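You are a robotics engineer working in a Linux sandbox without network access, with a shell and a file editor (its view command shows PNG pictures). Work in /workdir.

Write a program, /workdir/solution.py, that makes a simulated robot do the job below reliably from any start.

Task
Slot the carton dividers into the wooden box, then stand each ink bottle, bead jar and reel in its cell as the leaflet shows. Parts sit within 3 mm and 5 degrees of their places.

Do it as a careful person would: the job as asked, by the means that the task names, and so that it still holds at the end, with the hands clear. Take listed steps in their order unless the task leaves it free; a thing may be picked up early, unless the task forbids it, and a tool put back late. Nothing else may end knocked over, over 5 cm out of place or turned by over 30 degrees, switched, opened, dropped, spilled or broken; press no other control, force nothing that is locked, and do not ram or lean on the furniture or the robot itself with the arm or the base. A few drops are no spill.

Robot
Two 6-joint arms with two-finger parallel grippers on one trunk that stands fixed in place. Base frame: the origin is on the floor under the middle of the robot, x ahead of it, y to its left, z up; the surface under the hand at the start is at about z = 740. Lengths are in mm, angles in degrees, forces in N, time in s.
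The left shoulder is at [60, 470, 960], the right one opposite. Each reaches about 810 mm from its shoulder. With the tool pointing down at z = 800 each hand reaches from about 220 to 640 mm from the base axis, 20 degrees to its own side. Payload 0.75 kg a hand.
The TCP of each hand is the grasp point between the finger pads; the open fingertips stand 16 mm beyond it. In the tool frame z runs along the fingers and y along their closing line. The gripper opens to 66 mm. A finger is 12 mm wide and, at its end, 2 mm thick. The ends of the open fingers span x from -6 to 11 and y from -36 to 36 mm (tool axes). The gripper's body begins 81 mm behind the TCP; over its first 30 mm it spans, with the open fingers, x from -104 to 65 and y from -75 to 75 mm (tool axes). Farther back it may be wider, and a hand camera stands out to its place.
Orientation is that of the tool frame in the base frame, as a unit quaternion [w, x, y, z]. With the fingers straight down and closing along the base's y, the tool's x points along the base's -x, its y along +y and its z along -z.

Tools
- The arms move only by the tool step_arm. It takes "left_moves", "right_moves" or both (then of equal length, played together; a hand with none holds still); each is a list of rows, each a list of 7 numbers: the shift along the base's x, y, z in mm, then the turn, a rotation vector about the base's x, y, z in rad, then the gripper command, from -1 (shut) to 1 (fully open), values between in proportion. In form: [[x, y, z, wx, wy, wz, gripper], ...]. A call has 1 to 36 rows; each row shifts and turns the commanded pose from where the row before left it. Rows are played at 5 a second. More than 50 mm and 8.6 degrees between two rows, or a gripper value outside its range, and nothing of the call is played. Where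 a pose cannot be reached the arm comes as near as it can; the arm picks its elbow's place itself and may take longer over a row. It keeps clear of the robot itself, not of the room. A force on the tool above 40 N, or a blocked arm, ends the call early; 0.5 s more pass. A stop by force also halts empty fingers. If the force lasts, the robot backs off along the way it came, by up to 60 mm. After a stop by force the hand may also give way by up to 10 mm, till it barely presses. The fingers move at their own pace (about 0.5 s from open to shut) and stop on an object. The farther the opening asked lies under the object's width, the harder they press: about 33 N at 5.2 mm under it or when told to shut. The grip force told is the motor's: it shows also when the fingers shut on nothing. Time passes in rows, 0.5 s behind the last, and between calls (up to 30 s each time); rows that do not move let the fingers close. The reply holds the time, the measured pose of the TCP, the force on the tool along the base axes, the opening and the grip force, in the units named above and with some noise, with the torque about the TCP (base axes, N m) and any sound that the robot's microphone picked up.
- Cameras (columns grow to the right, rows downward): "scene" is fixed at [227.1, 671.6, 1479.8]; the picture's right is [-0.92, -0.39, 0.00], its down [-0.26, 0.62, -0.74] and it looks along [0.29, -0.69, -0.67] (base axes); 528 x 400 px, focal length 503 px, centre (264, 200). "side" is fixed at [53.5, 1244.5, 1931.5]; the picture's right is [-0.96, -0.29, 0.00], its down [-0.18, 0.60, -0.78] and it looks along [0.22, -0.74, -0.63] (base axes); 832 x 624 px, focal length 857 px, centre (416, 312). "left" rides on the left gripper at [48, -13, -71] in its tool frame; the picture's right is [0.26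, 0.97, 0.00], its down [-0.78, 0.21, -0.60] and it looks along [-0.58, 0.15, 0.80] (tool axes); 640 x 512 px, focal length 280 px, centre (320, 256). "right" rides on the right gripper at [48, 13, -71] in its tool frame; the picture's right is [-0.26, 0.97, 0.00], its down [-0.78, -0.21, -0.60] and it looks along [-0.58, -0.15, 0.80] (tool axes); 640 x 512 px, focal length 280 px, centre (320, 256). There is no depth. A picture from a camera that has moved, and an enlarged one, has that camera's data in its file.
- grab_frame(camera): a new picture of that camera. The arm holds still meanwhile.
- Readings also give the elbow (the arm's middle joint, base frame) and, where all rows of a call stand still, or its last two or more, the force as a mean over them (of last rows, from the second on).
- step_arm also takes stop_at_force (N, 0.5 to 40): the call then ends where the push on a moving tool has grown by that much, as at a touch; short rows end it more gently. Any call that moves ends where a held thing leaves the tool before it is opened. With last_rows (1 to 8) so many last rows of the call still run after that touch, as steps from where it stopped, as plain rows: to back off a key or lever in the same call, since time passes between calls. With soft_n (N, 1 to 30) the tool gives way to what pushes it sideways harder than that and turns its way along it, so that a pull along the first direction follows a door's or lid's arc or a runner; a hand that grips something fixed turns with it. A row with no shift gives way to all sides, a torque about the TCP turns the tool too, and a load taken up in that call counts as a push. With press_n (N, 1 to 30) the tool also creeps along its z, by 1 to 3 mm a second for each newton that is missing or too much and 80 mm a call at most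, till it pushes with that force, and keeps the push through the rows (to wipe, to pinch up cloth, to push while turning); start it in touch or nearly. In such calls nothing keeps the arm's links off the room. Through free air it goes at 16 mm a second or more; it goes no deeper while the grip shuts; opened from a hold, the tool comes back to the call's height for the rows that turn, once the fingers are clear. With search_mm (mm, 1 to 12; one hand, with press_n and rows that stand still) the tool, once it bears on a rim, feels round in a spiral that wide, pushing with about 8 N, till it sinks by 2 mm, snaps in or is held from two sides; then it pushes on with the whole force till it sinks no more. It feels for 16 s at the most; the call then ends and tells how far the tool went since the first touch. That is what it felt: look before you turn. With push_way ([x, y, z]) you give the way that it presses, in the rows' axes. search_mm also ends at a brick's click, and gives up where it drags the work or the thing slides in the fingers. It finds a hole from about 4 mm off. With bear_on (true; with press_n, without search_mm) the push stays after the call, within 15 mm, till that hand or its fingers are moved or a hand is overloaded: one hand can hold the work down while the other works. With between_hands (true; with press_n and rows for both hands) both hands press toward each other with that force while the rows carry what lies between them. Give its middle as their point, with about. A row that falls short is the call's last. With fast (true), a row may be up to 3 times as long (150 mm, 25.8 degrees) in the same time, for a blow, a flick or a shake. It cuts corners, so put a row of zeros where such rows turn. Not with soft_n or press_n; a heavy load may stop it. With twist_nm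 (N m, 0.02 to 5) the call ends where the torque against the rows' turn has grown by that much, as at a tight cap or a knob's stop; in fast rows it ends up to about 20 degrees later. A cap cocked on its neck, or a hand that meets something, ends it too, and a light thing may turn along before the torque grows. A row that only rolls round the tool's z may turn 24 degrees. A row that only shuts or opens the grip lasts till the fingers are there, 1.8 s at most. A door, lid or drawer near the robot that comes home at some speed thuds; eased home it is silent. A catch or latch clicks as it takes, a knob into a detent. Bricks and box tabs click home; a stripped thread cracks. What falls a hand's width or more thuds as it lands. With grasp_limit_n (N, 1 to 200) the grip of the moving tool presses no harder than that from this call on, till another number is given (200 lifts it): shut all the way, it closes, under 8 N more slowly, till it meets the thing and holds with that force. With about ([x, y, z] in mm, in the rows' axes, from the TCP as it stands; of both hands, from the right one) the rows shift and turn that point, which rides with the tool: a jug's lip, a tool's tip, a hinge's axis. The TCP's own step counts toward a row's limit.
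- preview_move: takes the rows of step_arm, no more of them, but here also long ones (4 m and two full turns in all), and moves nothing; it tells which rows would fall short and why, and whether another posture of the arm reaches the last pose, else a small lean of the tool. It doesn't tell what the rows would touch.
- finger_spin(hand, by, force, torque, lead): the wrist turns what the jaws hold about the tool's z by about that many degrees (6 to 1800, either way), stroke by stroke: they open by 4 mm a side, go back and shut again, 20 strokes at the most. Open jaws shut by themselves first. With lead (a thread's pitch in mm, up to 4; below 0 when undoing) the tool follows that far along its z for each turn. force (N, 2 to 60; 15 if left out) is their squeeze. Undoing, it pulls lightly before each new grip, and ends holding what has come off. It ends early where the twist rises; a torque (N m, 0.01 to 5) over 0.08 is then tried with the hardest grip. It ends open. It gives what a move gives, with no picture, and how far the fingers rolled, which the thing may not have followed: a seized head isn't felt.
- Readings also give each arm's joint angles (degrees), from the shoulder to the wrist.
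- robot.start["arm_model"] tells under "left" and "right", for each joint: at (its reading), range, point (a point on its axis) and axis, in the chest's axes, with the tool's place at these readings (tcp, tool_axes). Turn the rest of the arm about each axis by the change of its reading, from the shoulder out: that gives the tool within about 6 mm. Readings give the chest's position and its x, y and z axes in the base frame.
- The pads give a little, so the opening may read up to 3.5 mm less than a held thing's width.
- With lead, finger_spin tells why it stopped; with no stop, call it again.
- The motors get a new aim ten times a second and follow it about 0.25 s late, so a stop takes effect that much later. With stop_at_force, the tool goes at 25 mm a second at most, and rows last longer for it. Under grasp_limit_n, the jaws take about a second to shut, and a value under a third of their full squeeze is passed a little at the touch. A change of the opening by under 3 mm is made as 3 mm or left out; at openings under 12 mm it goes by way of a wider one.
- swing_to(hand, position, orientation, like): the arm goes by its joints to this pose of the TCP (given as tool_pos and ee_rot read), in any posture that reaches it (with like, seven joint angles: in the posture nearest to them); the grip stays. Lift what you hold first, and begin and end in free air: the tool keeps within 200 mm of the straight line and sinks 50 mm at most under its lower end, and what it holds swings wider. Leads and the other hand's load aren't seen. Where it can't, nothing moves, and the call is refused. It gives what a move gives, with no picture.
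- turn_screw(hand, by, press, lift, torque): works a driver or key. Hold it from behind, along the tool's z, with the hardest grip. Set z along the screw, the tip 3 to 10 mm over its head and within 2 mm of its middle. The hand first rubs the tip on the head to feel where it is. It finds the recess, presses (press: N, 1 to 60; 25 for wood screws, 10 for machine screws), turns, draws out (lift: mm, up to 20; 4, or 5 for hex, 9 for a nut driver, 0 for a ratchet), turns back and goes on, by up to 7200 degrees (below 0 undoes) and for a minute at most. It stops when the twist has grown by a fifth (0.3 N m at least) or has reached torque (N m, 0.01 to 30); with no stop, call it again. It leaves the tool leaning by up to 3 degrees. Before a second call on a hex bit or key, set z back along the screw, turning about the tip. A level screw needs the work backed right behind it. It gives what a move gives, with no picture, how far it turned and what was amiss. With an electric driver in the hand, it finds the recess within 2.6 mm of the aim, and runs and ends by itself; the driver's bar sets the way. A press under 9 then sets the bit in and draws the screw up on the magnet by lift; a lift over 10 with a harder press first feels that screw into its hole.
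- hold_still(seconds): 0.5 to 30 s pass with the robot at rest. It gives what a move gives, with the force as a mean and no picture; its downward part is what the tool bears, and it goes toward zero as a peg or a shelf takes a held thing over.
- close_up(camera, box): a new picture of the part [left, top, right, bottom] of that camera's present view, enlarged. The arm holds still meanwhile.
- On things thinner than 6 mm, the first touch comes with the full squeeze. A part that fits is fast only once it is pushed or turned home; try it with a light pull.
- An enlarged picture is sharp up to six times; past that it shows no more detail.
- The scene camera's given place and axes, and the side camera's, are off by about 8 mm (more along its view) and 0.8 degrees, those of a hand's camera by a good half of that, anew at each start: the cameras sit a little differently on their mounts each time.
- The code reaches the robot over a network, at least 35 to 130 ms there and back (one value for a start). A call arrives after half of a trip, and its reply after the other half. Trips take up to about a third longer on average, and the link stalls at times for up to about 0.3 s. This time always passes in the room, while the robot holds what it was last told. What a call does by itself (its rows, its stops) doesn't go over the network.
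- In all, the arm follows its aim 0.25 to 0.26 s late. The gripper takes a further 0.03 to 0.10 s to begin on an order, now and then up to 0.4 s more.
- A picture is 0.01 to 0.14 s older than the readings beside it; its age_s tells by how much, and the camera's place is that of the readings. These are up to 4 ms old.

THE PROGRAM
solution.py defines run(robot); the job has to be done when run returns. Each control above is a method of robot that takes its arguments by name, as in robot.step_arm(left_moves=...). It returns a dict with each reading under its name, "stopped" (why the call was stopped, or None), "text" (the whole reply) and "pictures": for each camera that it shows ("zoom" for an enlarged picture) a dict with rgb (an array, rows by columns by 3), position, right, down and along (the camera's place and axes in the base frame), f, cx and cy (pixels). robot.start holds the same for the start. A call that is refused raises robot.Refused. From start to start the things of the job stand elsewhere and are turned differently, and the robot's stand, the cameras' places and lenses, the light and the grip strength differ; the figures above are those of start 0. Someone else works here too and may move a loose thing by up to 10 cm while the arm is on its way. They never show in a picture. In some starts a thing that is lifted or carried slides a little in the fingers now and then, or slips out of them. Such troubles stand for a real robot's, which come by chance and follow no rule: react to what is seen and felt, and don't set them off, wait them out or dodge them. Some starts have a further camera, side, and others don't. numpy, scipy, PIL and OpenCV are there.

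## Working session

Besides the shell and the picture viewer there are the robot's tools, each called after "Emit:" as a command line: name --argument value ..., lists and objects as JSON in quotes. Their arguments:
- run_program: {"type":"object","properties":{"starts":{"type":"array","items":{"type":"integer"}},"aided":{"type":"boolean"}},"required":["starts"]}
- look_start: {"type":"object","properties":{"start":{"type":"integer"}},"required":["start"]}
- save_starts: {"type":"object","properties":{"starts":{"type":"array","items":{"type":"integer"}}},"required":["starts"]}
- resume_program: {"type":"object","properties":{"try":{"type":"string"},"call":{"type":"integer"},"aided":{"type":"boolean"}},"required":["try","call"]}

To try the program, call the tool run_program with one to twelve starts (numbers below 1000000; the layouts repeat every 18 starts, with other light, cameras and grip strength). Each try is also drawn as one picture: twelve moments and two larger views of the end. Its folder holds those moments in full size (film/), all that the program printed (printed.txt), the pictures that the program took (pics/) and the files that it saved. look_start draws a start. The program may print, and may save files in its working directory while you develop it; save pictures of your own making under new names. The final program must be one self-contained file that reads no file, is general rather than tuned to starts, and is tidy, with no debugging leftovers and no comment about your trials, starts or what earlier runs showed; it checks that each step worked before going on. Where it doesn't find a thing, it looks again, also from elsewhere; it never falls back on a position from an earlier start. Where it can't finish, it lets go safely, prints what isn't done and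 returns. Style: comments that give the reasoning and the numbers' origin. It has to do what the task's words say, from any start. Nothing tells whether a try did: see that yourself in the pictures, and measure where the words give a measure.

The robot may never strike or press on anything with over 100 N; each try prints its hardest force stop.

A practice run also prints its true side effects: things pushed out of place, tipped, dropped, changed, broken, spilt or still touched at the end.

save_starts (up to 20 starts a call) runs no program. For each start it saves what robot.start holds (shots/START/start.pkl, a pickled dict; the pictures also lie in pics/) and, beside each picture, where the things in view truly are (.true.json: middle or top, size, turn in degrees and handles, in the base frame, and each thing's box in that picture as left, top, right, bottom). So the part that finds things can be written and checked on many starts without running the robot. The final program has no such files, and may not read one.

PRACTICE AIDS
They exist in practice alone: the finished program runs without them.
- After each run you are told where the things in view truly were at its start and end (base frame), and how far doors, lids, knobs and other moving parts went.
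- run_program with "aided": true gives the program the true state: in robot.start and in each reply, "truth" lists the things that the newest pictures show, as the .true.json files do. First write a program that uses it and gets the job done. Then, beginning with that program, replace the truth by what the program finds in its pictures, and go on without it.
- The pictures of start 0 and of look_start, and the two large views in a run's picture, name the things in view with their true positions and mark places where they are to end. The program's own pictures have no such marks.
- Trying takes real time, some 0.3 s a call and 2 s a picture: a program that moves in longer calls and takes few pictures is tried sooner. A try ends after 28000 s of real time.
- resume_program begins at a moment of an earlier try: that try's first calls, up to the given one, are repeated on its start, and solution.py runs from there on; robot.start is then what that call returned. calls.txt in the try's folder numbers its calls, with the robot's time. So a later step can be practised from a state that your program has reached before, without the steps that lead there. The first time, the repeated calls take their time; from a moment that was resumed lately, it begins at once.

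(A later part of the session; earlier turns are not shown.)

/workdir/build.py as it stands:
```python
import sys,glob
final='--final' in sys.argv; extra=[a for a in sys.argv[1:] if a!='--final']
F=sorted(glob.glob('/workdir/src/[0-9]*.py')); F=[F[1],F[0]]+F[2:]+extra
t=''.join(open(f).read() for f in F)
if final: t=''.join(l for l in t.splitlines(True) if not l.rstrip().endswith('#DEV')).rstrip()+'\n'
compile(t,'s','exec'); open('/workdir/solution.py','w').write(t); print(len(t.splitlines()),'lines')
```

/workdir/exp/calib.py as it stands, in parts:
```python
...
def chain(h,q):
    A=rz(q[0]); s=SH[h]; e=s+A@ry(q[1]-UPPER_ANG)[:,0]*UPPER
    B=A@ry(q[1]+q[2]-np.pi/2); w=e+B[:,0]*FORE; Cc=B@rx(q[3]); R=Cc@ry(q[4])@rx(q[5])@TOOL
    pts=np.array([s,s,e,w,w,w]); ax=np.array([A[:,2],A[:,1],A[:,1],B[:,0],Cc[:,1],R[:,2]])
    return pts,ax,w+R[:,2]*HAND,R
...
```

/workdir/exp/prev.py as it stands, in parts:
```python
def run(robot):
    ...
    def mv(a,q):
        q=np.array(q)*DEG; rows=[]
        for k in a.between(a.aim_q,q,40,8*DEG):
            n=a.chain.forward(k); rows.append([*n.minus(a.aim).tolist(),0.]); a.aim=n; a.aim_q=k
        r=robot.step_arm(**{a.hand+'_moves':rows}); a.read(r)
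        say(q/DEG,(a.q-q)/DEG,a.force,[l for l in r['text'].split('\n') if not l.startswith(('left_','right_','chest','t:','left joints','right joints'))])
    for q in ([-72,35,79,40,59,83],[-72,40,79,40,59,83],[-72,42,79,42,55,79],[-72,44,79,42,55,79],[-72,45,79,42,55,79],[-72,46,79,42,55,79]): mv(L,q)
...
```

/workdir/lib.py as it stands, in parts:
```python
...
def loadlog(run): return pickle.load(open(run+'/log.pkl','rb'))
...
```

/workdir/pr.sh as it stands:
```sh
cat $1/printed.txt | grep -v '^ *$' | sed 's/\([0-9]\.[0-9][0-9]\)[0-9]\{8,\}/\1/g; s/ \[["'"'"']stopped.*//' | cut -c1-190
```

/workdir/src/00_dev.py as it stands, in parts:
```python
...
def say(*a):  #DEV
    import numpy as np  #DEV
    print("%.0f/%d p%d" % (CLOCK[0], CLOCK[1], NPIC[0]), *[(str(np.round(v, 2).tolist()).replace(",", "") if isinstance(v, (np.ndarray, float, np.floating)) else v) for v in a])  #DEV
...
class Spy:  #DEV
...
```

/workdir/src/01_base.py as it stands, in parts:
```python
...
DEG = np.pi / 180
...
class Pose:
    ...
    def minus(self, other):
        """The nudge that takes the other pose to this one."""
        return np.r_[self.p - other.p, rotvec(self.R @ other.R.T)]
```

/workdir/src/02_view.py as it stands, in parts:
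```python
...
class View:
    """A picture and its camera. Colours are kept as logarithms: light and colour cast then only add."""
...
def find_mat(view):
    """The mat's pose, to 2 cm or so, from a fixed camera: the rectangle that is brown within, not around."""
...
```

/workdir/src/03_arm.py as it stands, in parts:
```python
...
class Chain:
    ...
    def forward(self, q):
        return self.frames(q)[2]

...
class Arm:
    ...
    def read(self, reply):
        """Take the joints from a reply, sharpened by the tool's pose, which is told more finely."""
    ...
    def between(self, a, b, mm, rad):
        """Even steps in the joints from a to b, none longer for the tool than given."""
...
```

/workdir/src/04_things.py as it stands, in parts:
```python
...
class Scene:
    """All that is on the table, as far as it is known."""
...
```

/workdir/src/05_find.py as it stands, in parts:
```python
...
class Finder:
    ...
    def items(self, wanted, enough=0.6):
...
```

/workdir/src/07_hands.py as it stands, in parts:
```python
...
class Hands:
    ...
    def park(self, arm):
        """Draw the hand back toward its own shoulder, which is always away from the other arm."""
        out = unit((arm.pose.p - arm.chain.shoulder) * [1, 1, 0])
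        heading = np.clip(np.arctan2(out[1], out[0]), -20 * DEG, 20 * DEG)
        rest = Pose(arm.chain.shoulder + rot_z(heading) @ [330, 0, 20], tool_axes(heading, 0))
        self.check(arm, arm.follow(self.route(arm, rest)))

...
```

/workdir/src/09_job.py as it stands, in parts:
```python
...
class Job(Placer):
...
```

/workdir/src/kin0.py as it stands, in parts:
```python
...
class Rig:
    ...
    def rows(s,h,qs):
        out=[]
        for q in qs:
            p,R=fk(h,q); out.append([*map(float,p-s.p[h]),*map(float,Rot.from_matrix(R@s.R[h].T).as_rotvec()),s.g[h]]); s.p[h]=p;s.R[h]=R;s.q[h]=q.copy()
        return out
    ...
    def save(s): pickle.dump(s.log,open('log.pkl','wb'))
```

View /workdir/pics/m.png

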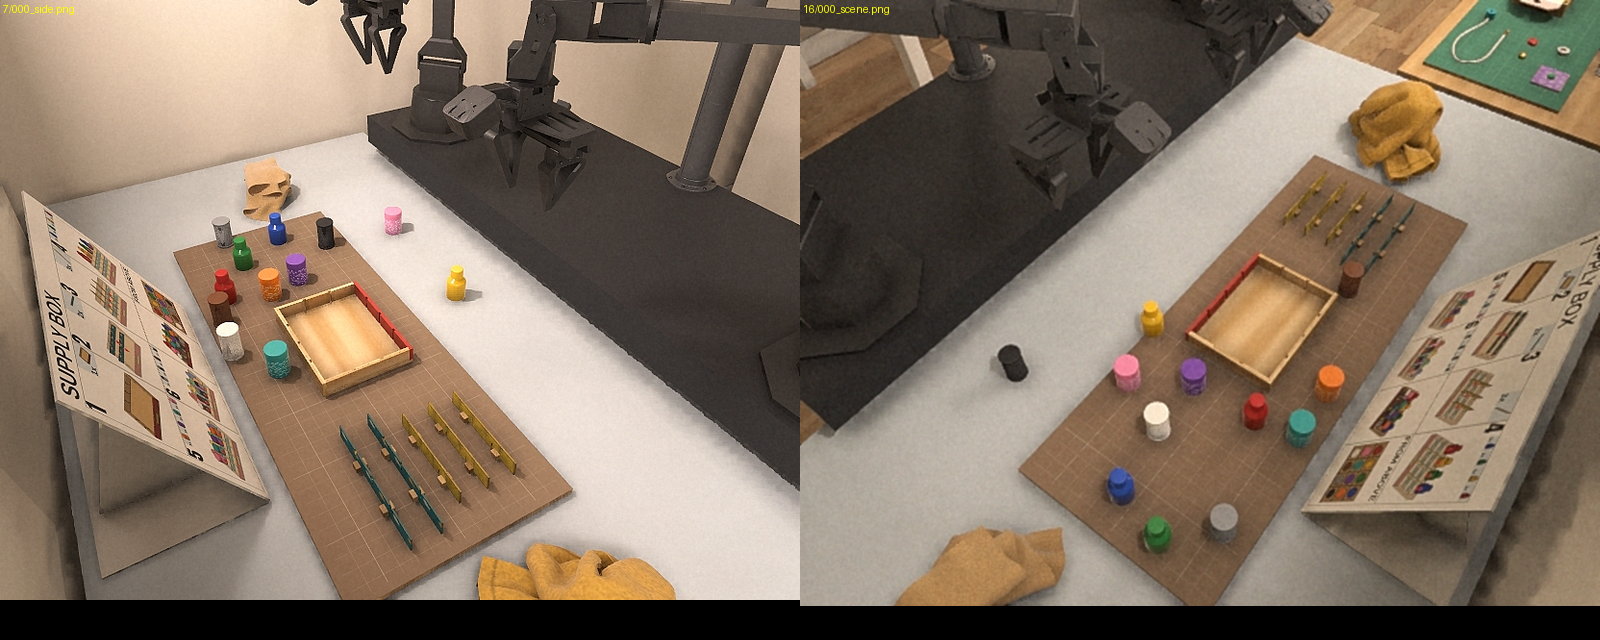

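```bash
cd /workdir && ./py - <<'E'
from lib import *
import re,collections
for run in ('runs/011_start0','runs/011_start1'):
    c=collections.OrderedDict()
    for l in loadlog(run):
        if l.get('text'):
            t=' | '.join(x for x in l['text'].split('\n') if not x.startswith(('left_','right_','chest','t:','left joints','right joints')))
            k=re.sub(r'[-0-9.]+','#',str(l['stopped'])+' || '+t)
            c.setdefault(k,[]).append(round(l['t']))
    for k,v in c.items(): print(len(v),v[:3],k[:400])
E
sh pr.sh runs/011_start2 | grep -v -E 'refit|hold ' | head -150
```

```text
3 [673, 816, 821] stopped in row # (left hand): the arm was blocked; the commanded pose is now the measured one || left hand out of reach, approached as far as the arm can: row # (row #: joint # at its end (# is at the shoulder); short by # mm and # degrees) | stops so far: # | stopped in row # (left hand): the arm was blocked; the commanded pose is now the measured one
1 [812] stopped in row # (left hand): the arm was blocked; the commanded pose is now the measured one || left hand out of reach, approached as far as the arm can: row # (row #: the arm is stretched; short by # mm and # degrees) | stops so far: # | stopped in row # (left hand): the arm was blocked; the commanded pose is now the measured one
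3 [826, 849, 856] stopped in row # (left hand): the arm was blocked; the commanded pose is now the measured one || stops so far: # | stopped in row # (left hand): the arm was blocked; the commanded pose is now the measured one
3 [949, 976, 1845] stopped in row # (left hand): the force on the tool passed its limit at # N (the readings are from after the stop); the commanded pose is now the measured one || stops so far: #, the hardest at # N | stopped in row # (left hand): the force on the tool passed its limit at # N (the readings are from after the stop); the commanded pose is now the measured one
6 [958, 1097, 1744] stopped in row # (left hand): the force on the tool passed its limit at # N (the readings are from after the stop); the commanded pose is now the measured one || left hand out of reach, approached as far as the arm can: row # (row #: joint # at its end (# is at the shoulder); short by # mm and # degrees) | stops so far: #, the hardest at # N | stopped in row # (left hand): the force on the tool pa
1 [1091] stopped in row # (left hand): the arm was blocked; the commanded pose is now the measured one || left hand out of reach, approached as far as the arm can: row # (row #: joint #, # at its end (# is at the shoulder); short by # mm and # degrees) | stops so far: #, the hardest at # N | stopped in row # (left hand): the arm was blocked; the commanded pose is now the measured one
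1 [1101] stopped in row # (left hand): the arm was blocked; the commanded pose is now the measured one || left hand out of reach, approached as far as the arm can: row # (row #: the arm is stretched; short by # mm and # degrees) | stops so far: #, the hardest at # N | stopped in row # (left hand): the arm was blocked; the commanded pose is now the measured one
1 [1721] stopped in row # (left hand): the arm was blocked (arm near the robot's body); the commanded pose is now the measured one || stops so far: #, the hardest at # N | stopped in row # (left hand): the arm was blocked (arm near the robot's body); the commanded pose is now the measured one
1 [1834] stopped in row # (left hand): the arm was blocked; the commanded pose is now the measured one || left hand out of reach, approached as far as the arm can: row # (row #: the arm can't take that pose from this posture; short by # mm and # degrees) | stops so far: #, the hardest at # N | stopped in row # (left hand): the arm was blocked; the commanded pose is now the measured one
1 [1837] stopped in row # (left hand): the arm was blocked; the commanded pose is now the measured one || left hand out of reach, approached as far as the arm can: row # (row #: joint # at its end (# is at the shoulder); short by # mm and # degrees) | stops so far: #, the hardest at # N | stopped in row # (left hand): the arm was blocked; the commanded pose is now the measured one
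1 [1841] stopped in row # (left hand): the force on the tool passed its limit at # N (the readings are from after the stop); the commanded pose is now the measured one || left hand out of reach, approached as far as the arm can: row # (row #: joint #, # at its end (# is at the shoulder); short by # mm and # degrees) | stops so far: #, the hardest at # N | stopped in row # (left hand): the force on the tool
1 [1909] stopped in row # (left hand): the arm was blocked (hand on the other arm); the commanded pose is now the measured one || stops so far: #, the hardest at # N | stopped in row # (left hand): the arm was blocked (hand on the other arm); the commanded pose is now the measured one
1 [1950] stopped in row # (right hand): the force on the tool passed its limit at # N (the readings are from after the stop); the commanded pose is now the measured one || stops so far: #, the hardest at # N | stopped in row # (right hand): the force on the tool passed its limit at # N (the readings are from after the stop); the commanded pose is now the measured one
1 [2002] stopped in row # (right hand): the force on the tool passed its limit at # N (the readings are from after the stop); the commanded pose is now the measured one || right hand out of reach, approached as far as the arm can: row # (row #: the arm is stretched; short by # mm and # degrees) | stops so far: #, the hardest at # N | stopped in row # (right hand): the force on the tool passed its limit at 
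1 [2159] stopped in row # (left hand): the arm was blocked (hand on the robot's body); the commanded pose is now the measured one || left hand out of reach, approached as far as the arm can: row # (row #: joint # at its end (# is at the shoulder); short by # mm and # degrees) | stops so far: #, the hardest at # N | stopped in row # (left hand): the arm was blocked (hand on the robot's body); the commanded 
1 [2417] stopped in row # (left hand): the force on the tool passed its limit at # N (the readings are from after the stop) (hand on the robot's body); the commanded pose is now the measured one || left hand out of reach, approached as far as the arm can: row # (row #: the arm would meet the robot's body; short by # mm and # degrees) | stops so far: #, the hardest at # N | stopped in row # (left hand): the
1 [2572] stopped in row # (right hand): the force on the tool passed its limit at # N (the readings are from after the stop); the commanded pose is now the measured one || the right forearm leant on something, up to # N | stops so far: #, the hardest at # N | stopped in row # (right hand): the force on the tool passed its limit at # N (the readings are from after the stop); the commanded pose is now the me
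21 [2592, 2718, 2743] stopped in row # (right hand): the arm was blocked (forearm on something outside); the commanded pose is now the measured one || the right forearm leant on something, up to # N | hardest press of base, trunk or arm so far: # N | stops so far: #, the hardest at # N | stopped in row # (right hand): the arm was blocked (forearm on something outside); the commanded pose is now the measured one
1 [2595] stopped in row # (left hand): the arm was blocked (arm near the robot's body); the commanded pose is now the measured one || left hand out of reach, approached as far as the arm can: row # (row #: the arm would meet the robot's body; short by # mm and # degrees) | the right forearm leant on something, up to # N | hardest press of base, trunk or arm so far: # N | stops so far: #, the hardest at # N
3 [2599, 2606, 2610] stopped in row # (left hand): the force on the tool passed its limit at # N (the readings are from after the stop) (hand on the robot's body); the commanded pose is now the measured one || the right forearm leant on something, up to # N | hardest press of base, trunk or arm so far: # N | stops so far: #, the hardest at # N | stopped in row # (left hand): the force on the tool passed its limit at #
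1 [2602] stopped in row # (left hand): the force on the tool passed its limit at # N (the readings are from after the stop) (hand on the robot's body); the commanded pose is now the measured one || left hand out of reach, approached as far as the arm can: row # (row #: the arm would meet the robot's body; short by # mm and # degrees) | the right forearm leant on something, up to # N | hardest press of base
8 [2613, 2617, 2621] stopped in row # (left hand): the force on the tool passed its limit at # N (the readings are from after the stop) (hand on the robot's body); the commanded pose is now the measured one || hardest press of base, trunk or arm so far: # N | stops so far: #, the hardest at # N | stopped in row # (left hand): the force on the tool passed its limit at # N (the readings are from after the stop) (hand on
8 [2624, 2649, 2652] stopped in row # (left hand): the force on the tool passed its limit at # N (the readings are from after the stop) (hand on the robot's body); the commanded pose is now the measured one || left hand out of reach, approached as far as the arm can: row # (row #: the arm would meet the robot's body; short by # mm and # degrees) | hardest press of base, trunk or arm so far: # N | stops so far: #, the 
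7 [2948, 3032, 3084] stopped in row # (right hand): the arm was blocked; the commanded pose is now the measured one || the right forearm leant on something, up to # N | hardest press of base, trunk or arm so far: # N | stops so far: #, the hardest at # N | stopped in row # (right hand): the arm was blocked; the commanded pose is now the measured one
1 [3198] stopped in row # (right hand): the force on the tool passed its limit at # N (the readings are from after the stop); the commanded pose is now the measured one || the right forearm leant on something, up to # N | hardest press of base, trunk or arm so far: # N | stops so far: #, the hardest at # N | stopped in row # (right hand): the force on the tool passed its limit at # N (the readings are from
1 [3201] stopped in row # (right hand): the force on the tool passed its limit at # N (the readings are from after the stop); the commanded pose is now the measured one || right hand out of reach, approached as far as the arm can: row # (row #: joint # at its end (# is at the shoulder); short by # mm and # degrees) | the right forearm leant on something, up to # N | hardest press of base, trunk or arm so f
1 [3243] stopped in row # (left hand): the force on the tool passed its limit at # N (the readings are from after the stop); the commanded pose is now the measured one || left hand out of reach, approached as far as the arm can: row # (row #: the arm can't take that pose from this posture; short by # mm and # degrees) | the right forearm leant on something, up to # N | hardest press of base, trunk or arm s
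2 [3253, 3261] stopped in row # (left hand): the force on the tool passed its limit at # N (the readings are from after the stop); the commanded pose is now the measured one || hardest press of base, trunk or arm so far: # N | stops so far: #, the hardest at # N | stopped in row # (left hand): the force on the tool passed its limit at # N (the readings are from after the stop); the commanded pose is now the meas
1 [3310] stopped in row # (right hand): the force on the tool passed its limit at # N (the readings are from after the stop); the commanded pose is now the measured one || right hand out of reach, approached as far as the arm can: row # (row #: joint # at its end (# is at the shoulder); short by # mm and # degrees) | hardest press of base, trunk or arm so far: # N | stops so far: #, the hardest at # N | st
1 [3541] stopped in row # (right hand): the arm was blocked; the commanded pose is now the measured one || right hand out of reach, approached as far as the arm can: row # (row #: joint # at its end (# is at the shoulder); short by # mm and # degrees) | hardest press of base, trunk or arm so far: # N | stops so far: #, the hardest at # N | stopped in row # (right hand): the arm was blocked; the commanded p
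4 [3608, 3871, 4012] stopped in row # (right hand): the force on the tool passed its limit at # N (the readings are from after the stop); the commanded pose is now the measured one || right hand out of reach, approached as far as the arm can: row # (row #: the arm is stretched; short by # mm and # degrees) | hardest press of base, trunk or arm so far: # N | stops so far: #, the hardest at # N | stopped in row # (right
2 [3841, 3971] stopped in row # (right hand): the force on the tool passed its limit at # N (the readings are from after the stop); the commanded pose is now the measured one || hardest press of base, trunk or arm so far: # N | stops so far: #, the hardest at # N | stopped in row # (right hand): the force on the tool passed its limit at # N (the readings are from after the stop); the commanded pose is now the me
1 [1258] stopped in row # (right hand): the arm was blocked (hand on something outside); the commanded pose is now the measured one || right hand out of reach, approached as far as the arm can: row # (row #: the arm is stretched; short by # mm and # degrees) | the right wrist leant on something, up to # N | stops so far: # | stopped in row # (right hand): the arm was blocked (hand on something outside); th
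1 [1272] stopped in row # (right hand): the arm was blocked (forearm on something outside); the commanded pose is now the measured one || the right forearm leant on something, up to # N | stops so far: # | stopped in row # (right hand): the arm was blocked (forearm on something outside); the commanded pose is now the measured one
1 [1276] stopped in row # (right hand): the arm was blocked; the commanded pose is now the measured one || the right forearm leant on something, up to # N | stops so far: # | stopped in row # (right hand): the arm was blocked; the commanded pose is now the measured one
1 [1391] stopped in row # (right hand): the arm was blocked (upper arm on something outside); the commanded pose is now the measured one || right hand out of reach, approached as far as the arm can: row # (row #: the arm can't take that pose from this posture; short by # mm and # degrees) | the right upper arm leant on something, up to # N | hardest press of base, trunk or arm so far: # N | stops so far: #
2 [1395, 1412] stopped in row # (right hand): the arm was blocked; the commanded pose is now the measured one || the right upper arm leant on something, up to # N | hardest press of base, trunk or arm so far: # N | stops so far: # | stopped in row # (right hand): the arm was blocked; the commanded pose is now the measured one
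1 [1402] stopped in row # (right hand): the arm was blocked (upper arm on something outside); the commanded pose is now the measured one || the right upper arm leant on something, up to # N | hardest press of base, trunk or arm so far: # N | stops so far: # | stopped in row # (right hand): the arm was blocked (upper arm on something outside); the commanded pose is now the measured one
1 [1622] stopped in row # (left hand): the held thing left the tool; the commanded pose is now the measured one || hardest press of base, trunk or arm so far: # N | stops so far: # | stopped in row # (left hand): the held thing left the tool; the commanded pose is now the measured one
5 [1884, 2026, 2032] stopped in row # (right hand): the force on the tool passed its limit at # N (the readings are from after the stop); the commanded pose is now the measured one || hardest press of base, trunk or arm so far: # N | stops so far: #, the hardest at # N | stopped in row # (right hand): the force on the tool passed its limit at # N (the readings are from after the stop); the commanded pose is now the me
1 [2053] stopped in row # (right hand): the force on the tool passed its limit at # N (the readings are from after the stop); the commanded pose is now the measured one || right hand out of reach, approached as far as the arm can: row # (row #: the arm would meet the robot's body; short by # mm and # degrees) | hardest press of base, trunk or arm so far: # N | stops so far: #, the hardest at # N | stopped 
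3/2 p0 empty 0.0 24.6
10/8 p2 empty 0.0 26.1
46/38 p16 found; lost: []
46/38 p16 long divider L25 x-22 h17>(1.5)
85/45 p18   at grasp [0.27 0.17 0.7 0.16 -0.57 0.36]
87/46 p18   shut 2.0 1.0 32.7
95/52 p21   ends [[2.82 2.19 102.02] [2.78 -1.17 102.49]] [-9.1 5.4 -0.7]
98/55 p23   ends [[1.28 -1.0 34.72] [0.69 -0.16 49.43]] [0.0 -0.9 2.0]
104/62 p25   ends [[2.04 -0.37 16.04] [1.35 -0.23 31.91]] [-7.4 3.9 2.3]
106/65 p27   ends [[-0.51 -0.16 15.94] [-0.55 -0.32 19.43]] [-8.7 4.6 1.9]
109/69 p29   ends [[1.38 -0.17 34.17] [0.71 1.32 49.72]] [11.6 -6.0 -2.6]
111/73 p31   ends [[2.7 1.19 17.55] [1.86 0.8 35.04]] [-2.6 -0.3 2.1]
114/76 p33   ends [[-0.54 0.38 14.33] [-0.55 -0.18 16.53]] [-7.7 4.4 2.4]
116/79 p35   ends [[0.08 0.38 2.38] [0.07 0.34 3.61]] [-7.9 5.7 2.1]
120/83 p37   seat 0.92 140 [[-91.5 0.15 0.2] [91.5 -0.12 -0.38]]
120/83 p37 long divider L30f x22 h17>(1.3)
134/90 p39   at grasp [0.57 0.42 0.71 0.09 0.14 -0.03]
136/91 p39   shut 2.0 1.0 32.7
148/98 p42   ends [[-0.24 -0.27 96.36] [-0.26 -2.44 95.42]] [7.9 -5.6 -0.4]
151/101 p44   ends [[3.07 1.29 36.76] [2.41 2.6 52.13]] [0.9 -1.7 1.9]
155/107 p46   ends [[2.35 0.17 16.38] [1.62 0.11 32.75]] [0.2 -1.6 3.0]
158/110 p48   ends [[-0.34 0.65 15.63] [-0.34 0.3 16.64]] [-8.0 4.6 1.5]
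160/113 p50   ends [[0.05 1.03 3.22] [0.05 0.82 3.67]] [-6.5 4.7 3.1]
164/117 p52   seat 0.92 114 [[-91.5 0.23 0.1] [91.5 0.34 -0.12]]
164/117 p52 short divider L30 x0 h17>(0.6)
179/125 p54   at grasp [-0.35 -0.0 -0.09 0.16 0.46 -0.14]
180/126 p54   shut 2.0 1.0 33.1
195/133 p57   ends [[-2.35 -0.88 89.63] [-2.36 -1.35 89.97]] [0.7 -0.7 1.8]
198/136 p59   ends [[2.68 1.45 34.64] [1.72 0.71 50.9]] [0.8 -0.1 1.8]
203/143 p61   ends [[3.15 -1.37 16.08] [2.21 -1.82 32.12]] [-4.5 5.8 2.8]
206/146 p63   ends [[-0.19 -0.44 12.89] [-0.19 -0.48 13.19]] [-8.2 8.4 1.5]
207/149 p65   ends [[0.39 -0.03 1.51] [0.39 -0.4 0.77]] [-8.1 7.6 2.5]
211/153 p67   seat 0.99 105 [[-69.0 -0.2 -0.14] [69.0 -0.21 -0.12]]
211/153 p67 short divider L15f x0 h17>(0.0)
224/162 p69   at grasp [0.44 0.54 -0.86 0.16 -0.07 0.02]
226/163 p69   shut 2.0 1.0 33.2
239/168 p71   ends [[-0.22 2.42 93.99] [-0.23 0.94 93.27]] [2.1 -1.4 2.4]
242/171 p73   ends [[3.71 -0.94 34.96] [2.78 -1.1 50.99]] [1.9 -1.6 2.4]
245/176 p75   ends [[1.35 -0.43 15.32] [0.43 0.18 31.24]] [0.4 0.4 2.6]
248/179 p77   ends [[-0.65 -0.17 14.01] [-0.65 0.61 13.83]] [-7.9 7.4 1.2]
250/182 p79   ends [[-0.52 -0.26 0.66] [-0.52 -0.14 0.33]] [-1.5 2.3 2.0]
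254/186 p81   seat 0.93 92 [[-69.0 0.25 0.19] [69.0 0.31 0.15]]
254/186 p81 short divider L10f x0 h17>(0.0)
270/194 p83   at grasp [-0.13 0.05 0.29 -0.09 0.19 0.06]
272/195 p83   shut 2.0 1.0 32.8
284/200 p85   ends [[-1.02 -2.11 92.17] [-1.02 -1.78 92.1]] [2.0 -2.0 1.7]
287/203 p87   ends [[3.39 0.57 35.12] [2.51 0.58 50.66]] [1.1 -1.3 1.7]
290/208 p89   ends [[1.92 -0.3 14.91] [0.99 -0.28 30.88]] [2.5 -0.5 2.1]
293/211 p91   ends [[-0.55 -0.33 12.76] [-0.55 -0.5 12.87]] [-7.2 5.5 0.9]
294/214 p93   ends [[0.05 0.08 0.47] [0.05 -0.21 0.42]] [-1.1 0.0 1.4]
298/218 p95   seat 0.99 94 [[-69.0 0.17 0.27] [69.0 0.21 0.2]]
298/218 p95 behind? red bottle 6.95 6.95
298/218 p95 behind? brown reel 10.68 13.18
298/218 p95 yellow bottle R44f x0 h26>430,-85(8.6)
314/225 p97   at grasp [-0.31 0.45 0.26 -0.08 -0.29 0.14]
316/226 p97   shut 32.0 31.1 32.6
334/235 p100 yellow bottle L28f x0 h50>(0.2)
348/243 p102   at grasp [0.06 0.73 0.49 -0.04 -0.43 0.07]
349/244 p102   shut 20.6 19.6 32.9
366/261 p109   down [-0.55 0.19 -0.75 -0.26 0.47 -0.32] [-0.6 -0.4 -0.7]
368/263 p110   placed [0.36 -2.27 0.02]
370/266 p110   at grasp [0.05 0.31 -1.02 0.25 0.44 0.0]
372/267 p110   shut 20.6 19.6 33.5
374/270 p110   down [0.52 0.33 -0.45 0.19 0.13 0.03] [2.6 -2.6 -0.9]
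376/272 p111   placed [-0.55 -1.67 -0.04]
378/275 p111   at grasp [0.73 -0.03 -0.34 0.67 -0.05 0.1]
380/276 p111   shut 20.6 19.6 33.2
382/278 p111   down [0.33 -0.31 -1.66 0.04 -0.05 -0.02] [-6.9 7.2 0.7]
384/280 p112   placed [-0.39 -1.92 -0.02]
386/281 p112 yellow bottle L20f x0 h50>(0.1)
408/295 p114   at grasp [0.23 -1.09 0.6 -0.64 -0.59 -0.04]
410/296 p114   shut 20.6 19.6 32.9
423/311 p121   down [0.02 -0.4 -1.24 0.28 0.28 0.09] [2.9 -1.9 -1.0]
425/313 p122   placed [0.81 0.97 0.05]
427/314 p122 green bottle R60 x0 h25>430,-85(9.7)
437/320 p124   at grasp [-0.58 -0.26 -0.86 0.31 -0.14 -0.11]
439/321 p124   shut 32.0 31.1 32.9
457/330 p127 green bottle L28f x0 h50>(0.2)
480/342 p129   at grasp [0.46 -1.55 0.44 -0.48 -0.12 0.02]
481/343 p129   shut 20.6 19.6 33.3
504/358 p136   down [0.26 -0.6 -1.55 0.14 -0.44 -0.04] [2.8 -1.8 -2.0]
506/360 p137   placed [0.58 -1.39 0.03]
508/361 p137 red bottle R36f x0 h50>430,-85(7.0)
520/371 p139   at grasp [0.31 0.63 1.08 0.04 0.67 -0.01]
522/372 p139   shut 20.6 19.6 32.6
536/381 p142 red bottle L28f x0 h50>(0.2)
558/389 p144   at grasp [0.24 0.56 -1.31 0.23 0.09 0.17]
560/390 p144   shut 20.6 19.2 32.9
579/409 p151   down [-0.22 0.02 -1.8 -0.27 0.14 -0.26] [1.6 -2.6 -0.7]
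581/411 p152   placed [0.35 0.46 0.07]
583/412 p152 blue bottle R40f x0 h50>(1.0)
592/418 p154   at grasp [-0.15 0.32 -0.53 -0.09 -0.26 -0.25]
594/419 p154   shut 20.6 19.2 33.2
624/437 p161   down [0.04 0.06 -0.69 0.19 -0.09 -0.09] [-2.9 -2.1 -0.7]
626/439 p162   placed [-1.73 1.53 -0.02]
627/440 p162   at grasp [0.05 0.05 -1.44 -0.22 -0.79 -0.28]
628/441 p162   shut 20.6 19.6 33.2
631/444 p162   down [0.58 -0.03 -1.26 0.12 -0.24 -0.27] [-4.1 -4.6 0.1]
633/446 p163   placed [-1.31 1.08 0.0]
636/450 p163   at grasp [0.51 -0.0 0.09 -0.1 -0.52 -0.47]
638/451 p163   shut 20.6 19.2 33.1
643/457 p163   down [0.26 0.16 -1.16 0.29 -0.31 -0.29] [4.9 4.4 -1.9]
644/459 p164   placed [-0.99 1.2 -0.07]
646/460 p164 teal jar L44f x0 h36>(4.2)
664/470 p166   at grasp [0.5 0.7 0.5 0.12 0.2 0.1]
666/471 p166   shut 34.0 32.2 33.2
686/489 p173   down [-0.35 0.29 -1.13 -0.19 -0.23 -0.11] [-4.3 6.4 3.4]
688/491 p174   placed [0.65 -0.18 0.19]
690/492 p174 purple jar L28 x0 h36>(2.4)
708/501 p176   at grasp [0.33 -0.54 1.22 0.22 0.04 0.22]
709/502 p176   shut 34.0 32.2 33.1
717/508 p179 purple jar L29 x3 h39>(0.2)
726/520 p185   down [0.04 -0.27 -0.38 -0.38 -0.39 0.06] [-1.5 0.3 0.3]
728/522 p186   placed [0.7 0.04 0.43]
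730/523 p186 pink jar R0 x0 h36>440,-85(6.7)
738/530 p188   at grasp [0.66 0.48 0.02 0.53 -0.28 -0.21]
740/531 p188   shut 34.0 32.2 32.9
753/540 p191 pink jar L28f x0 h36>(0.6)
768/548 p193   at grasp [0.3 0.61 0.37 0.19 0.16 -0.01]
769/549 p193   shut 34.0 32.5 33.1
797/566 p200   down [0.4 -0.03 -1.17 -0.1 -0.3 0.5] [-2.5 1.9 0.3]
799/568 p201   placed [-0.84 -0.56 0.17]
801/569 p201 orange jar L24 x0 h36>(1.3)
814/577 p203   at grasp [0.39 -0.13 0.37 0.06 -0.0 0.37]
816/578 p203   shut 34.0 32.5 33.1
835/593 p210   down [0.38 -0.42 -1.43 -0.36 -0.34 0.25] [-4.7 4.2 -0.4]
837/595 p211   placed [-0.09 0.32 0.24]
839/596 p211 brown reel L52 x0 h48>(10.7)
848/604 p213   at grasp [-0.31 0.65 -1.5 -0.27 0.39 0.07]
849/605 p213   shut 32.0 30.4 33.2
873/624 p220   down [0.3 0.57 -1.48 -0.28 -0.31 0.06] [0.4 -0.5 -2.1]
875/626 p221   placed [1.48 -0.05 0.28]
877/627 p221 grey reel R36f x0 h41>(0.5)
887/633 p223   at grasp [-0.35 0.76 0.37 0.08 -0.08 0.35]
888/634 p223   shut 32.0 28.3 33.0
915/651 p230   down [-0.32 -0.55 -0.76 -0.09 0.28 0.04] [-2.6 -1.7 0.4]
917/653 p231   placed [-0.25 0.31 0.07]
919/654 p231 white reel L49 x0 h48>(5.2)
938/666 p233   at grasp [-1.55 1.73 -4.71 0.48 0.46 0.14]
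939/667 p233   shut 32.0 30.4 33.2
950/673 p236 white reel L50 x2 h52>(0.2)
973/687 p243   down [-0.06 0.32 -1.95 0.23 0.41 0.1] [-3.9 6.2 2.0]
975/689 p244   placed [0.01 0.74 0.15]
977/690 p244 black reel R24f x0 h41>(0.1)
987/697 p246   at grasp [0.13 0.34 -0.32 0.18 0.07 -0.03]
989/698 p246   shut 32.0 28.7 33.1
1016/716 p253   down [0.16 0.44 -0.56 -0.27 -0.31 0.18] [1.2 1.6 0.2]
1018/718 p254   placed [-0.08 -0.34 -0.1]
1034/727 p258   seat 0.97 36 [[-91.5 0.0 0.03] [91.5 0.01 0.24]]
1034/727 p258   seat 0.95 82 [[-91.5 -0.1 -0.04] [91.5 -0.09 0.24]]
```

```bash
cd /workdir && ls runs/011_start2 | head; sh pr.sh runs/011_start2 | tail -8; sh pr.sh runs/011_start16 | grep -E 'placed|errors|While|speckle|>' | cut -c1-150; sh pr.sh runs/011_start2 | sed -n '/^349/,/^427/p'
```

```text
calls.txt
film
film.png
log.pkl
pics
printed.txt
solution.py
1095/769 p272   refit purple jar True [-0.01 -0.02 0.13] 0.93 89
1095/769 p272   refit orange jar True [-0.07 -0.07 0.17] 0.87 69
1095/769 p272   refit white reel True [-0.03 -0.06 0.13] 0.82 65
1095/769 p272   refit brown reel True [-0.02 -0.02 -0.01] 0.82 91
1095/769 p272   refit grey reel True [-0.01 -0.03 0.12] 0.93 92
1095/769 p272   refit black reel True [-0.0 -0.06 0.09] 0.82 81
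1095/769 p272 errors [0.07 0.07 0.5 0.5 0.37 0.4 1.33 1.64 0.63 1.15 0.96 0.99 0.89 0.54 0.9 0.66 0.6] [-21.75 1.57 -0.25] [0.0 0.0 0.28]
All parts are in place.
48/38 p16 long divider L20f x-64 h17>455,18(3.7)
119/65 p24 long divider R20f x-21 h15>(0.0)
139/88 p37 long divider L25f x-63 h17>455,18(3.8)
190/120 p45 long divider R20f x-22 h15>(0.0)
218/154 p64 short divider L45f x0 h17>455,18(4.5)
268/188 p75 short divider R21f x-41 h15>(0.0)
296/211 p88 short divider L45f x0 h17>455,17(4.4)
345/243 p99 short divider R20f x-41 h15>(0.0)
375/268 p112 short divider L45f x0 h17>455,18(4.4)
431/303 p123 short divider R25f x-41 h17>(0.0)
460/326 p136 yellow bottle R20f x0 h50>(0.1)
508/357 p146   placed [0.12 -0.82 -0.01]
510/358 p146 green bottle R12f x0 h50>(0.0)
542/371 p150 green bottle R8f x1 h54>(0.2)
552/384 p157   placed [0.65 0.23 0.11]
553/385 p157 red bottle R28f x0 h50>(0.2)
606/417 p167   placed [-0.97 -0.53 0.06]
608/418 p167 blue bottle R8f x0 h50>(0.0)
650/443 p177   placed [-0.55 0.23 0.22]
651/444 p177 teal jar R24f x0 h36>(0.2)
692/474 p187   placed [-1.0 0.26 0.14]
694/475 p187 purple jar R4 x0 h36>(0.0)
724/501 p197   placed [0.4 0.64 0.25]
726/502 p197 pink jar R16 x0 h36>(0.4)
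766/533 p209   placed [0.53 0.28 0.17]
768/534 p209 orange jar R28 x0 h36>(1.4)
804/568 p219   placed [0.76 -0.35 0.17]
806/569 p219 brown reel L40f x0 h41>(1.8)
840/596 p229   placed [0.02 0.56 -0.09]
842/597 p229 grey reel R12f x0 h41>(0.0)
884/625 p239   placed [1.39 1.67 -0.03]
890/630 p240   placed [0.29 -0.09 -0.01]
892/631 p240 white reel R8 x0 h41>(0.1)
925/660 p251   placed [-0.14 0.24 0.14]
927/661 p251 black reel R12f x0 h41>(0.0)
958/689 p261   placed [-1.39 0.47 -0.08]
973/698 p265 errors [0.33 0.58 0.59 0.44 0.55 1.05 0.79 0.92 1.18 0.71 1.27 1.14 0.85 0.49 0.77 0.42 1.51] [-23.74 -1.29 -0.21] [0.0 0.0 -0.1]
349/244 p102   shut 20.6 19.6 32.9
357/250 p105   refit box True [0.12 -0.02 -0.0] 1.0 191
357/250 p105   hold yellow bottle 0.95 0.95 [0.77 -0.02 -1.44] [0.08 -0.16 0.04] opening 19.6
359/253 p107   refit box True [-0.02 0.02 -0.0] 0.98 219
359/253 p107   hold yellow bottle 0.81 0.81 [0.35 -0.09 -1.2] [-0.33 0.85 -0.17] opening 19.6
362/257 p109   refit box True [0.0 0.0 -0.0] 0.98 187
362/257 p109   hold yellow bottle 0.82 0.82 [0.35 -0.15 -1.6] [0.5 -0.09 0.26] opening 19.6
366/261 p109   down [-0.55 0.19 -0.75 -0.26 0.47 -0.32] [-0.6 -0.4 -0.7]
368/263 p110   refit box True [-0.0 -0.01 -0.0] 1.0 169
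368/263 p110   refit yellow bottle True [0.37 -2.27 0.02] 0.62 40
368/263 p110   placed [0.36 -2.27 0.02]
370/266 p110   at grasp [0.05 0.31 -1.02 0.25 0.44 0.0]
372/267 p110   shut 20.6 19.6 33.5
374/270 p110   down [0.52 0.33 -0.45 0.19 0.13 0.03] [2.6 -2.6 -0.9]
376/272 p111   refit box True [-0.02 0.03 -0.0] 1.0 169
376/272 p111   refit yellow bottle True [-0.54 -1.67 -0.04] 0.62 41
376/272 p111   placed [-0.55 -1.67 -0.04]
378/275 p111   at grasp [0.73 -0.03 -0.34 0.67 -0.05 0.1]
380/276 p111   shut 20.6 19.6 33.2
382/278 p111   down [0.33 -0.31 -1.66 0.04 -0.05 -0.02] [-6.9 7.2 0.7]
384/280 p112   refit box True [-0.0 -0.01 -0.0] 1.0 169
384/280 p112   refit yellow bottle True [-0.37 -1.92 -0.02] 0.62 42
384/280 p112   placed [-0.39 -1.92 -0.02]
386/281 p112 yellow bottle L20f x0 h50>(0.1)
399/285 p113   refit yellow bottle True [-0.21 1.7 -0.03] 0.87 77
404/290 p114   refit yellow bottle True [0.47 -0.05 -0.01] 0.60 52
408/295 p114   at grasp [0.23 -1.09 0.6 -0.64 -0.59 -0.04]
410/296 p114   shut 20.6 19.6 32.9
416/302 p117   refit box True [0.25 0.09 0.0] 0.99 273
416/302 p117   hold yellow bottle 0.97 0.97 [-0.41 0.12 -0.47] [0.05 -0.25 0.02] opening 19.6
418/305 p119   refit box True [-0.04 -0.03 0.0] 0.93 264
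418/305 p119   hold yellow bottle 0.91 0.91 [-0.45 0.12 -0.54] [-0.12 0.36 -0.04] opening 19.6
421/309 p121   refit box True [0.01 0.03 -0.0] 0.87 213
421/309 p121   hold yellow bottle 0.88 0.88 [-0.4 0.12 -0.51] [0.01 0.64 0.01] opening 19.6
423/311 p121   down [0.02 -0.4 -1.24 0.28 0.28 0.09] [2.9 -1.9 -1.0]
425/313 p122   refit box True [-0.17 0.04 -0.01] 0.98 170
425/313 p122   refit yellow bottle True [0.8 0.98 0.05] 0.51 47
425/313 p122   placed [0.81 0.97 0.05]
427/314 p122 green bottle R60 x0 h25>430,-85(9.7)
```

```bash
cd /workdir && ls runs/011_start0/film; ./py -c "
from PIL import Image
im=Image.open('runs/011_start0/film.png'); print(im.size)
w,h=im.size; im.crop((0,int(h*0.55),w,h)).save('pics/m.png')"
```

```text
00_0s.png
01_104s.png
02_212s.png
03_409s.png
04_782s.png
05_1075s.png
06_1323s.png
07_1803s.png
08_2459s.png
09_3025s.png
10_3537s.png
11_4021s.png
(1280, 1000)
```

View /workdir/pics/m.png

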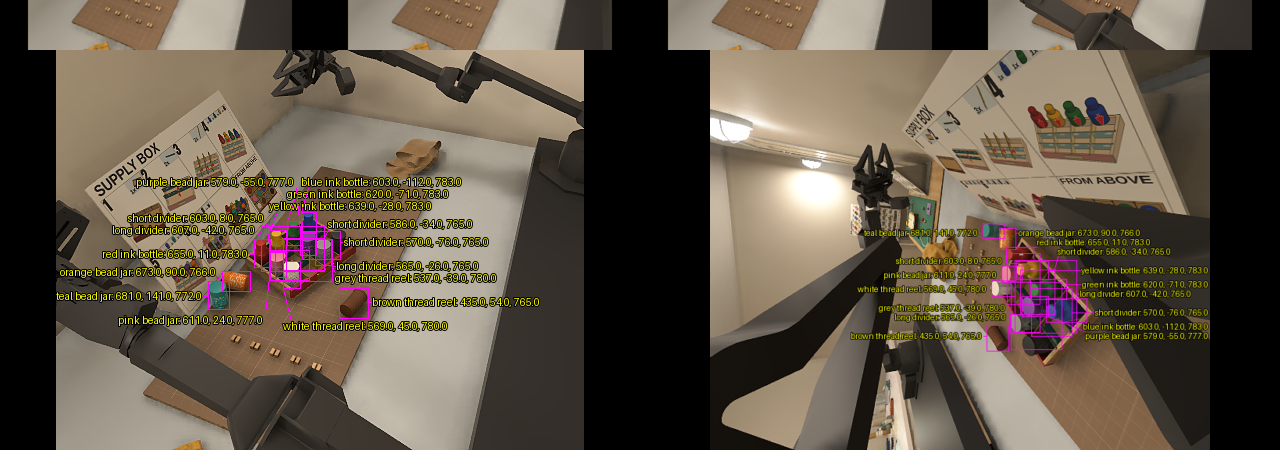

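```bash
cd /workdir && cat > exp/prev2.py <<'E'
def run(robot):
    robot=Spy(robot)
    S=Scene(find_mat(View(robot.start['pictures']['scene']))[0]); J=Job(robot,S); L,R=J.arms
    J.park(R); J.park(L)
    odd=lambda r:[l for l in r['text'].split('\n') if not l.startswith(('left_','right_','chest','t:','left joints','right joints'))]
    def swing(a,q):
        q=np.array(q)*DEG; P=a.chain.forward(q); s=a.sign
        r=robot.swing_to(hand=a.hand,position=P.p.tolist(),orientation=np.roll(Rotation.from_matrix(P.R).as_quat(),1).tolist(),like=(np.array([s*q[0],q[1],0,q[2],s*q[3],q[4],s*q[5]])/DEG).tolist())
        a.read(r); a.aim=P; a.aim_q=q
        say('swing',r['t'],q/DEG,(a.q-q)/DEG,odd(r))
    def prev(a,q):
        n=a.chain.forward(np.array(q)*DEG); rows=[]; P=a.aim
        for k in a.between(a.aim_q,np.array(q)*DEG,40,8*DEG):
            n=a.chain.forward(k); rows.append([*n.minus(P).tolist(),1.]); P=n
        r=robot.preview_move(**{a.hand+'_moves':rows}); print('   prev',q,r['text'][:130])
    def mv(a,q):
        q=np.array(q)*DEG; rows=[]
        for k in a.between(a.aim_q,q,40,8*DEG):
            n=a.chain.forward(k); rows.append([*n.minus(a.aim).tolist(),1.]); a.aim=n; a.aim_q=k
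        r=robot.step_arm(**{a.hand+'_moves':rows}); a.read(r)
        say('move',r['t'],q/DEG,(a.q-q)/DEG,odd(r))
    for a in (L,R):
        mv(a,[0,10,80,10,60,20]); swing(a,[0,10,80,10,60,20]); mv(a,[0,10,80,10,60,20])
        mv(a,[3,13,83,13,63,23]); mv(a,[0,10,80,10,60,20]); mv(a,[-3,7,77,7,57,17]); mv(a,[0,10,80,10,60,20])
        swing(a,[3,13,83,13,63,23]); swing(a,[0,10,80,10,60,20]); swing(a,[-3,7,77,7,57,17]); swing(a,[0,10,80,10,60,20])
    mv(L,[-10,45,35,0,45,0])
    for v in (66,67,67.5,68,68.5,69,69.5,70,71,72): prev(L,[-10,v,30,0,45,0])
    for v in (26,24,22,20,18,16,14,12): prev(L,[-10,50,v,0,45,0])
    for v in (118,121,123,124,125,126): prev(L,[-10,30,50,0,v,0])
    for v in (10,6,3): prev(L,[-10,50,35,40,v,0])
    for v in (170,172,173,174,175): prev(L,[-10,45,35,0,45,v])
    for v in (24,20,17,14,24): mv(L,[-10,45,v,0,45,0])
E
python3 build.py exp/prev2.py
```

```text
2138 lines
```

Emit:
run_program --starts '[0]'

```text
start 0: the program ran to its end; ended at 35 s after 62 calls; force stops 0; side effects: none; picture: runs/013_start0/film.png
truly, at the start (base frame, mm): long divider middle [565.0, 245.0, 760.0], turned -90.0 degrees; long divider middle [605.0, 245.0, 760.0], turned -90.0 degrees; short divider middle [445.0, 245.0, 760.0], turned -90.0 degrees; short divider middle [485.0, 245.0, 760.0], turned -90.0 degrees; short divider middle [525.0, 245.0, 760.0], turned -90.0 degrees; red ink bottle middle [661.0, -35.0, 778.0], turned 47.0 degrees; yellow ink bottle middle [328.0, -10.0, 769.0], turned 44.0 degrees; green ink bottle middle [623.0, -328.0, 778.0], turned 136.0 degrees; blue ink bottle middle [507.0, -339.0, 778.0], turned 79.0 degrees; pink bead jar middle [408.0, -285.0, 772.0], turned 169.0 degrees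; teal bead jar middle [681.0, 141.0, 772.0], turned -166.0 degrees; purple bead jar middle [651.0, -133.0, 772.0], turned 159.0 degrees; orange bead jar middle [635.0, 84.0, 772.0], turned 15.0 degrees; white thread reel middle [648.0, -197.0, 775.0], turned 157.0 degrees; brown thread reel middle [532.0, -235.0, 775.0], turned 127.0 degrees; grey thread reel middle [685.0, -364.0, 775.0], turned -20.0 degrees
truly, at the end (base frame, mm): long divider middle [565.0, 245.0, 760.0], turned -90.0 degrees; long divider middle [605.0, 245.0, 760.0], turned -90.0 degrees; short divider middle [445.0, 245.0, 760.0], turned -90.0 degrees; short divider middle [485.0, 245.0, 760.0], turned -90.0 degrees; short divider middle [525.0, 245.0, 760.0], turned -90.0 degrees; red ink bottle middle [661.0, -35.0, 778.0], turned 47.0 degrees; yellow ink bottle middle [328.0, -10.0, 769.0], turned 44.0 degrees; green ink bottle middle [623.0, -328.0, 778.0], turned 136.0 degrees; blue ink bottle middle [507.0, -339.0, 778.0], turned 79.0 degrees; pink bead jar middle [408.0, -285.0, 772.0], turned 169.0 degrees; teal bead jar middle [681.0, 141.0, 772.0], turned -166.0 degrees; purple bead jar middle [651.0, -133.0, 772.0], turned 159.0 degrees; orange bead jar middle [635.0, 84.0, 772.0], turned 15.0 degrees; white thread reel middle [648.0, -197.0, 775.0], turned 157.0 degrees; brown thread reel middle [532.0, -235.0, 775.0], turned 127.0 degrees; grey thread reel middle [685.0, -364.0, 775.0], turned -20.0 degrees
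 17.0] [0.13 1.69 1.06 0.1 0.38 0.31] []
5/24 p0 swing 26.2 [0.0 10.0 80.0 10.0 60.0 20.0] [-0.14 0.26 0.31 -0.2 -0.36 -0.2] []
5/25 p0 move 28.2 [-10.0 45.0 35.0 0.0 45.0 0.0] [-0.0 0.4 1.71 0.47 0.29 -0.03] []
   prev [-10, 66, 30, 0, 45, 0] every row is in reach
   prev [-10, 67, 30, 0, 45, 0] every row is in reach
   prev [-10, 67.5, 30, 0, 45, 0] every row is in reach
   prev [-10, 68, 30, 0, 45, 0] every row is in reach
   prev [-10, 68.5, 30, 0, 45, 0] every row is in reach
   prev [-10, 69, 30, 0, 45, 0] every row is in reach
   prev [-10, 69.5, 30, 0, 45, 0] every row is in reach
   prev [-10, 70, 30, 0, 45, 0] every row is in reach
   prev [-10, 71, 30, 0, 45, 0] every row is in reach
   prev [-10, 72, 30, 0, 45, 0] left hand would fall short: row 8 (row 8: joint 2 at its end (1 is at the shoulder); short by 10.0 mm and 1.0 degrees; no clear po
   prev [-10, 50, 26, 0, 45, 0] every row is in reach
   prev [-10, 50, 24, 0, 45, 0] every row is in reach
   prev [-10, 50, 22, 0, 45, 0] every row is in reach
   prev [-10, 50, 20, 0, 45, 0] every row is in reach
   prev [-10, 50, 18, 0, 45, 0] every row is in reach
   prev [-10, 50, 16, 0, 45, 0] every row is in reach
   prev [-10, 50, 14, 0, 45, 0] every row is in reach
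   prev [-10, 50, 12, 0, 45, 0] every row is in reach
   prev [-10, 30, 50, 0, 118, 0] every row is in reach
   prev [-10, 30, 50, 0, 121, 0] every row is in reach
   prev [-10, 30, 50, 0, 123, 0] every row is in reach
   prev [-10, 30, 50, 0, 124, 0] every row is in reach
   prev [-10, 30, 50, 0, 125, 0] every row is in reach
   prev [-10, 30, 50, 0, 126, 0] every row is in reach
   prev [-10, 50, 35, 40, 10, 0] every row is in reach
   prev [-10, 50, 35, 40, 6, 0] every row is in reach
   prev [-10, 50, 35, 40, 3, 0] every row is in reach
   prev [-10, 45, 35, 0, 45, 170] every row is in reach
   prev [-10, 45, 35, 0, 45, 172] every row is in reach
   prev [-10, 45, 35, 0, 45, 173] every row is in reach
   prev [-10, 45, 35, 0, 45, 174] every row is in reach
   prev [-10, 45, 35, 0, 45, 175] every row is in reach
5/58 p0 move 31.0 [-10.0 45.0 24.0 0.0 45.0 0.0] [-0.01 2.41 -0.1 0.22 0.68 -0.09] []
5/59 p0 move 32.0 [-10.0 45.0 20.0 0.0 45.0 0.0] [-0.01 1.63 2.14 0.18 -0.29 -0.14] []
5/60 p0 move 32.7 [-10.0 45.0 17.0 0.0 45.0 0.0] [0.02 2.42 0.2 -0.05 0.99 -0.1] []
5/61 p0 move 33.5 [-10.0 45.0 14.0 0.0 45.0 0.0] [0.02 0.45 1.42 -0.1 -0.24 -0.13] []
5/62 p0 move 34.8 [-10.0 45.0 24.0 0.0 45.0 0.0] [0.0 0.39 2.01 -0.23 -0.32 0.08] []
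```

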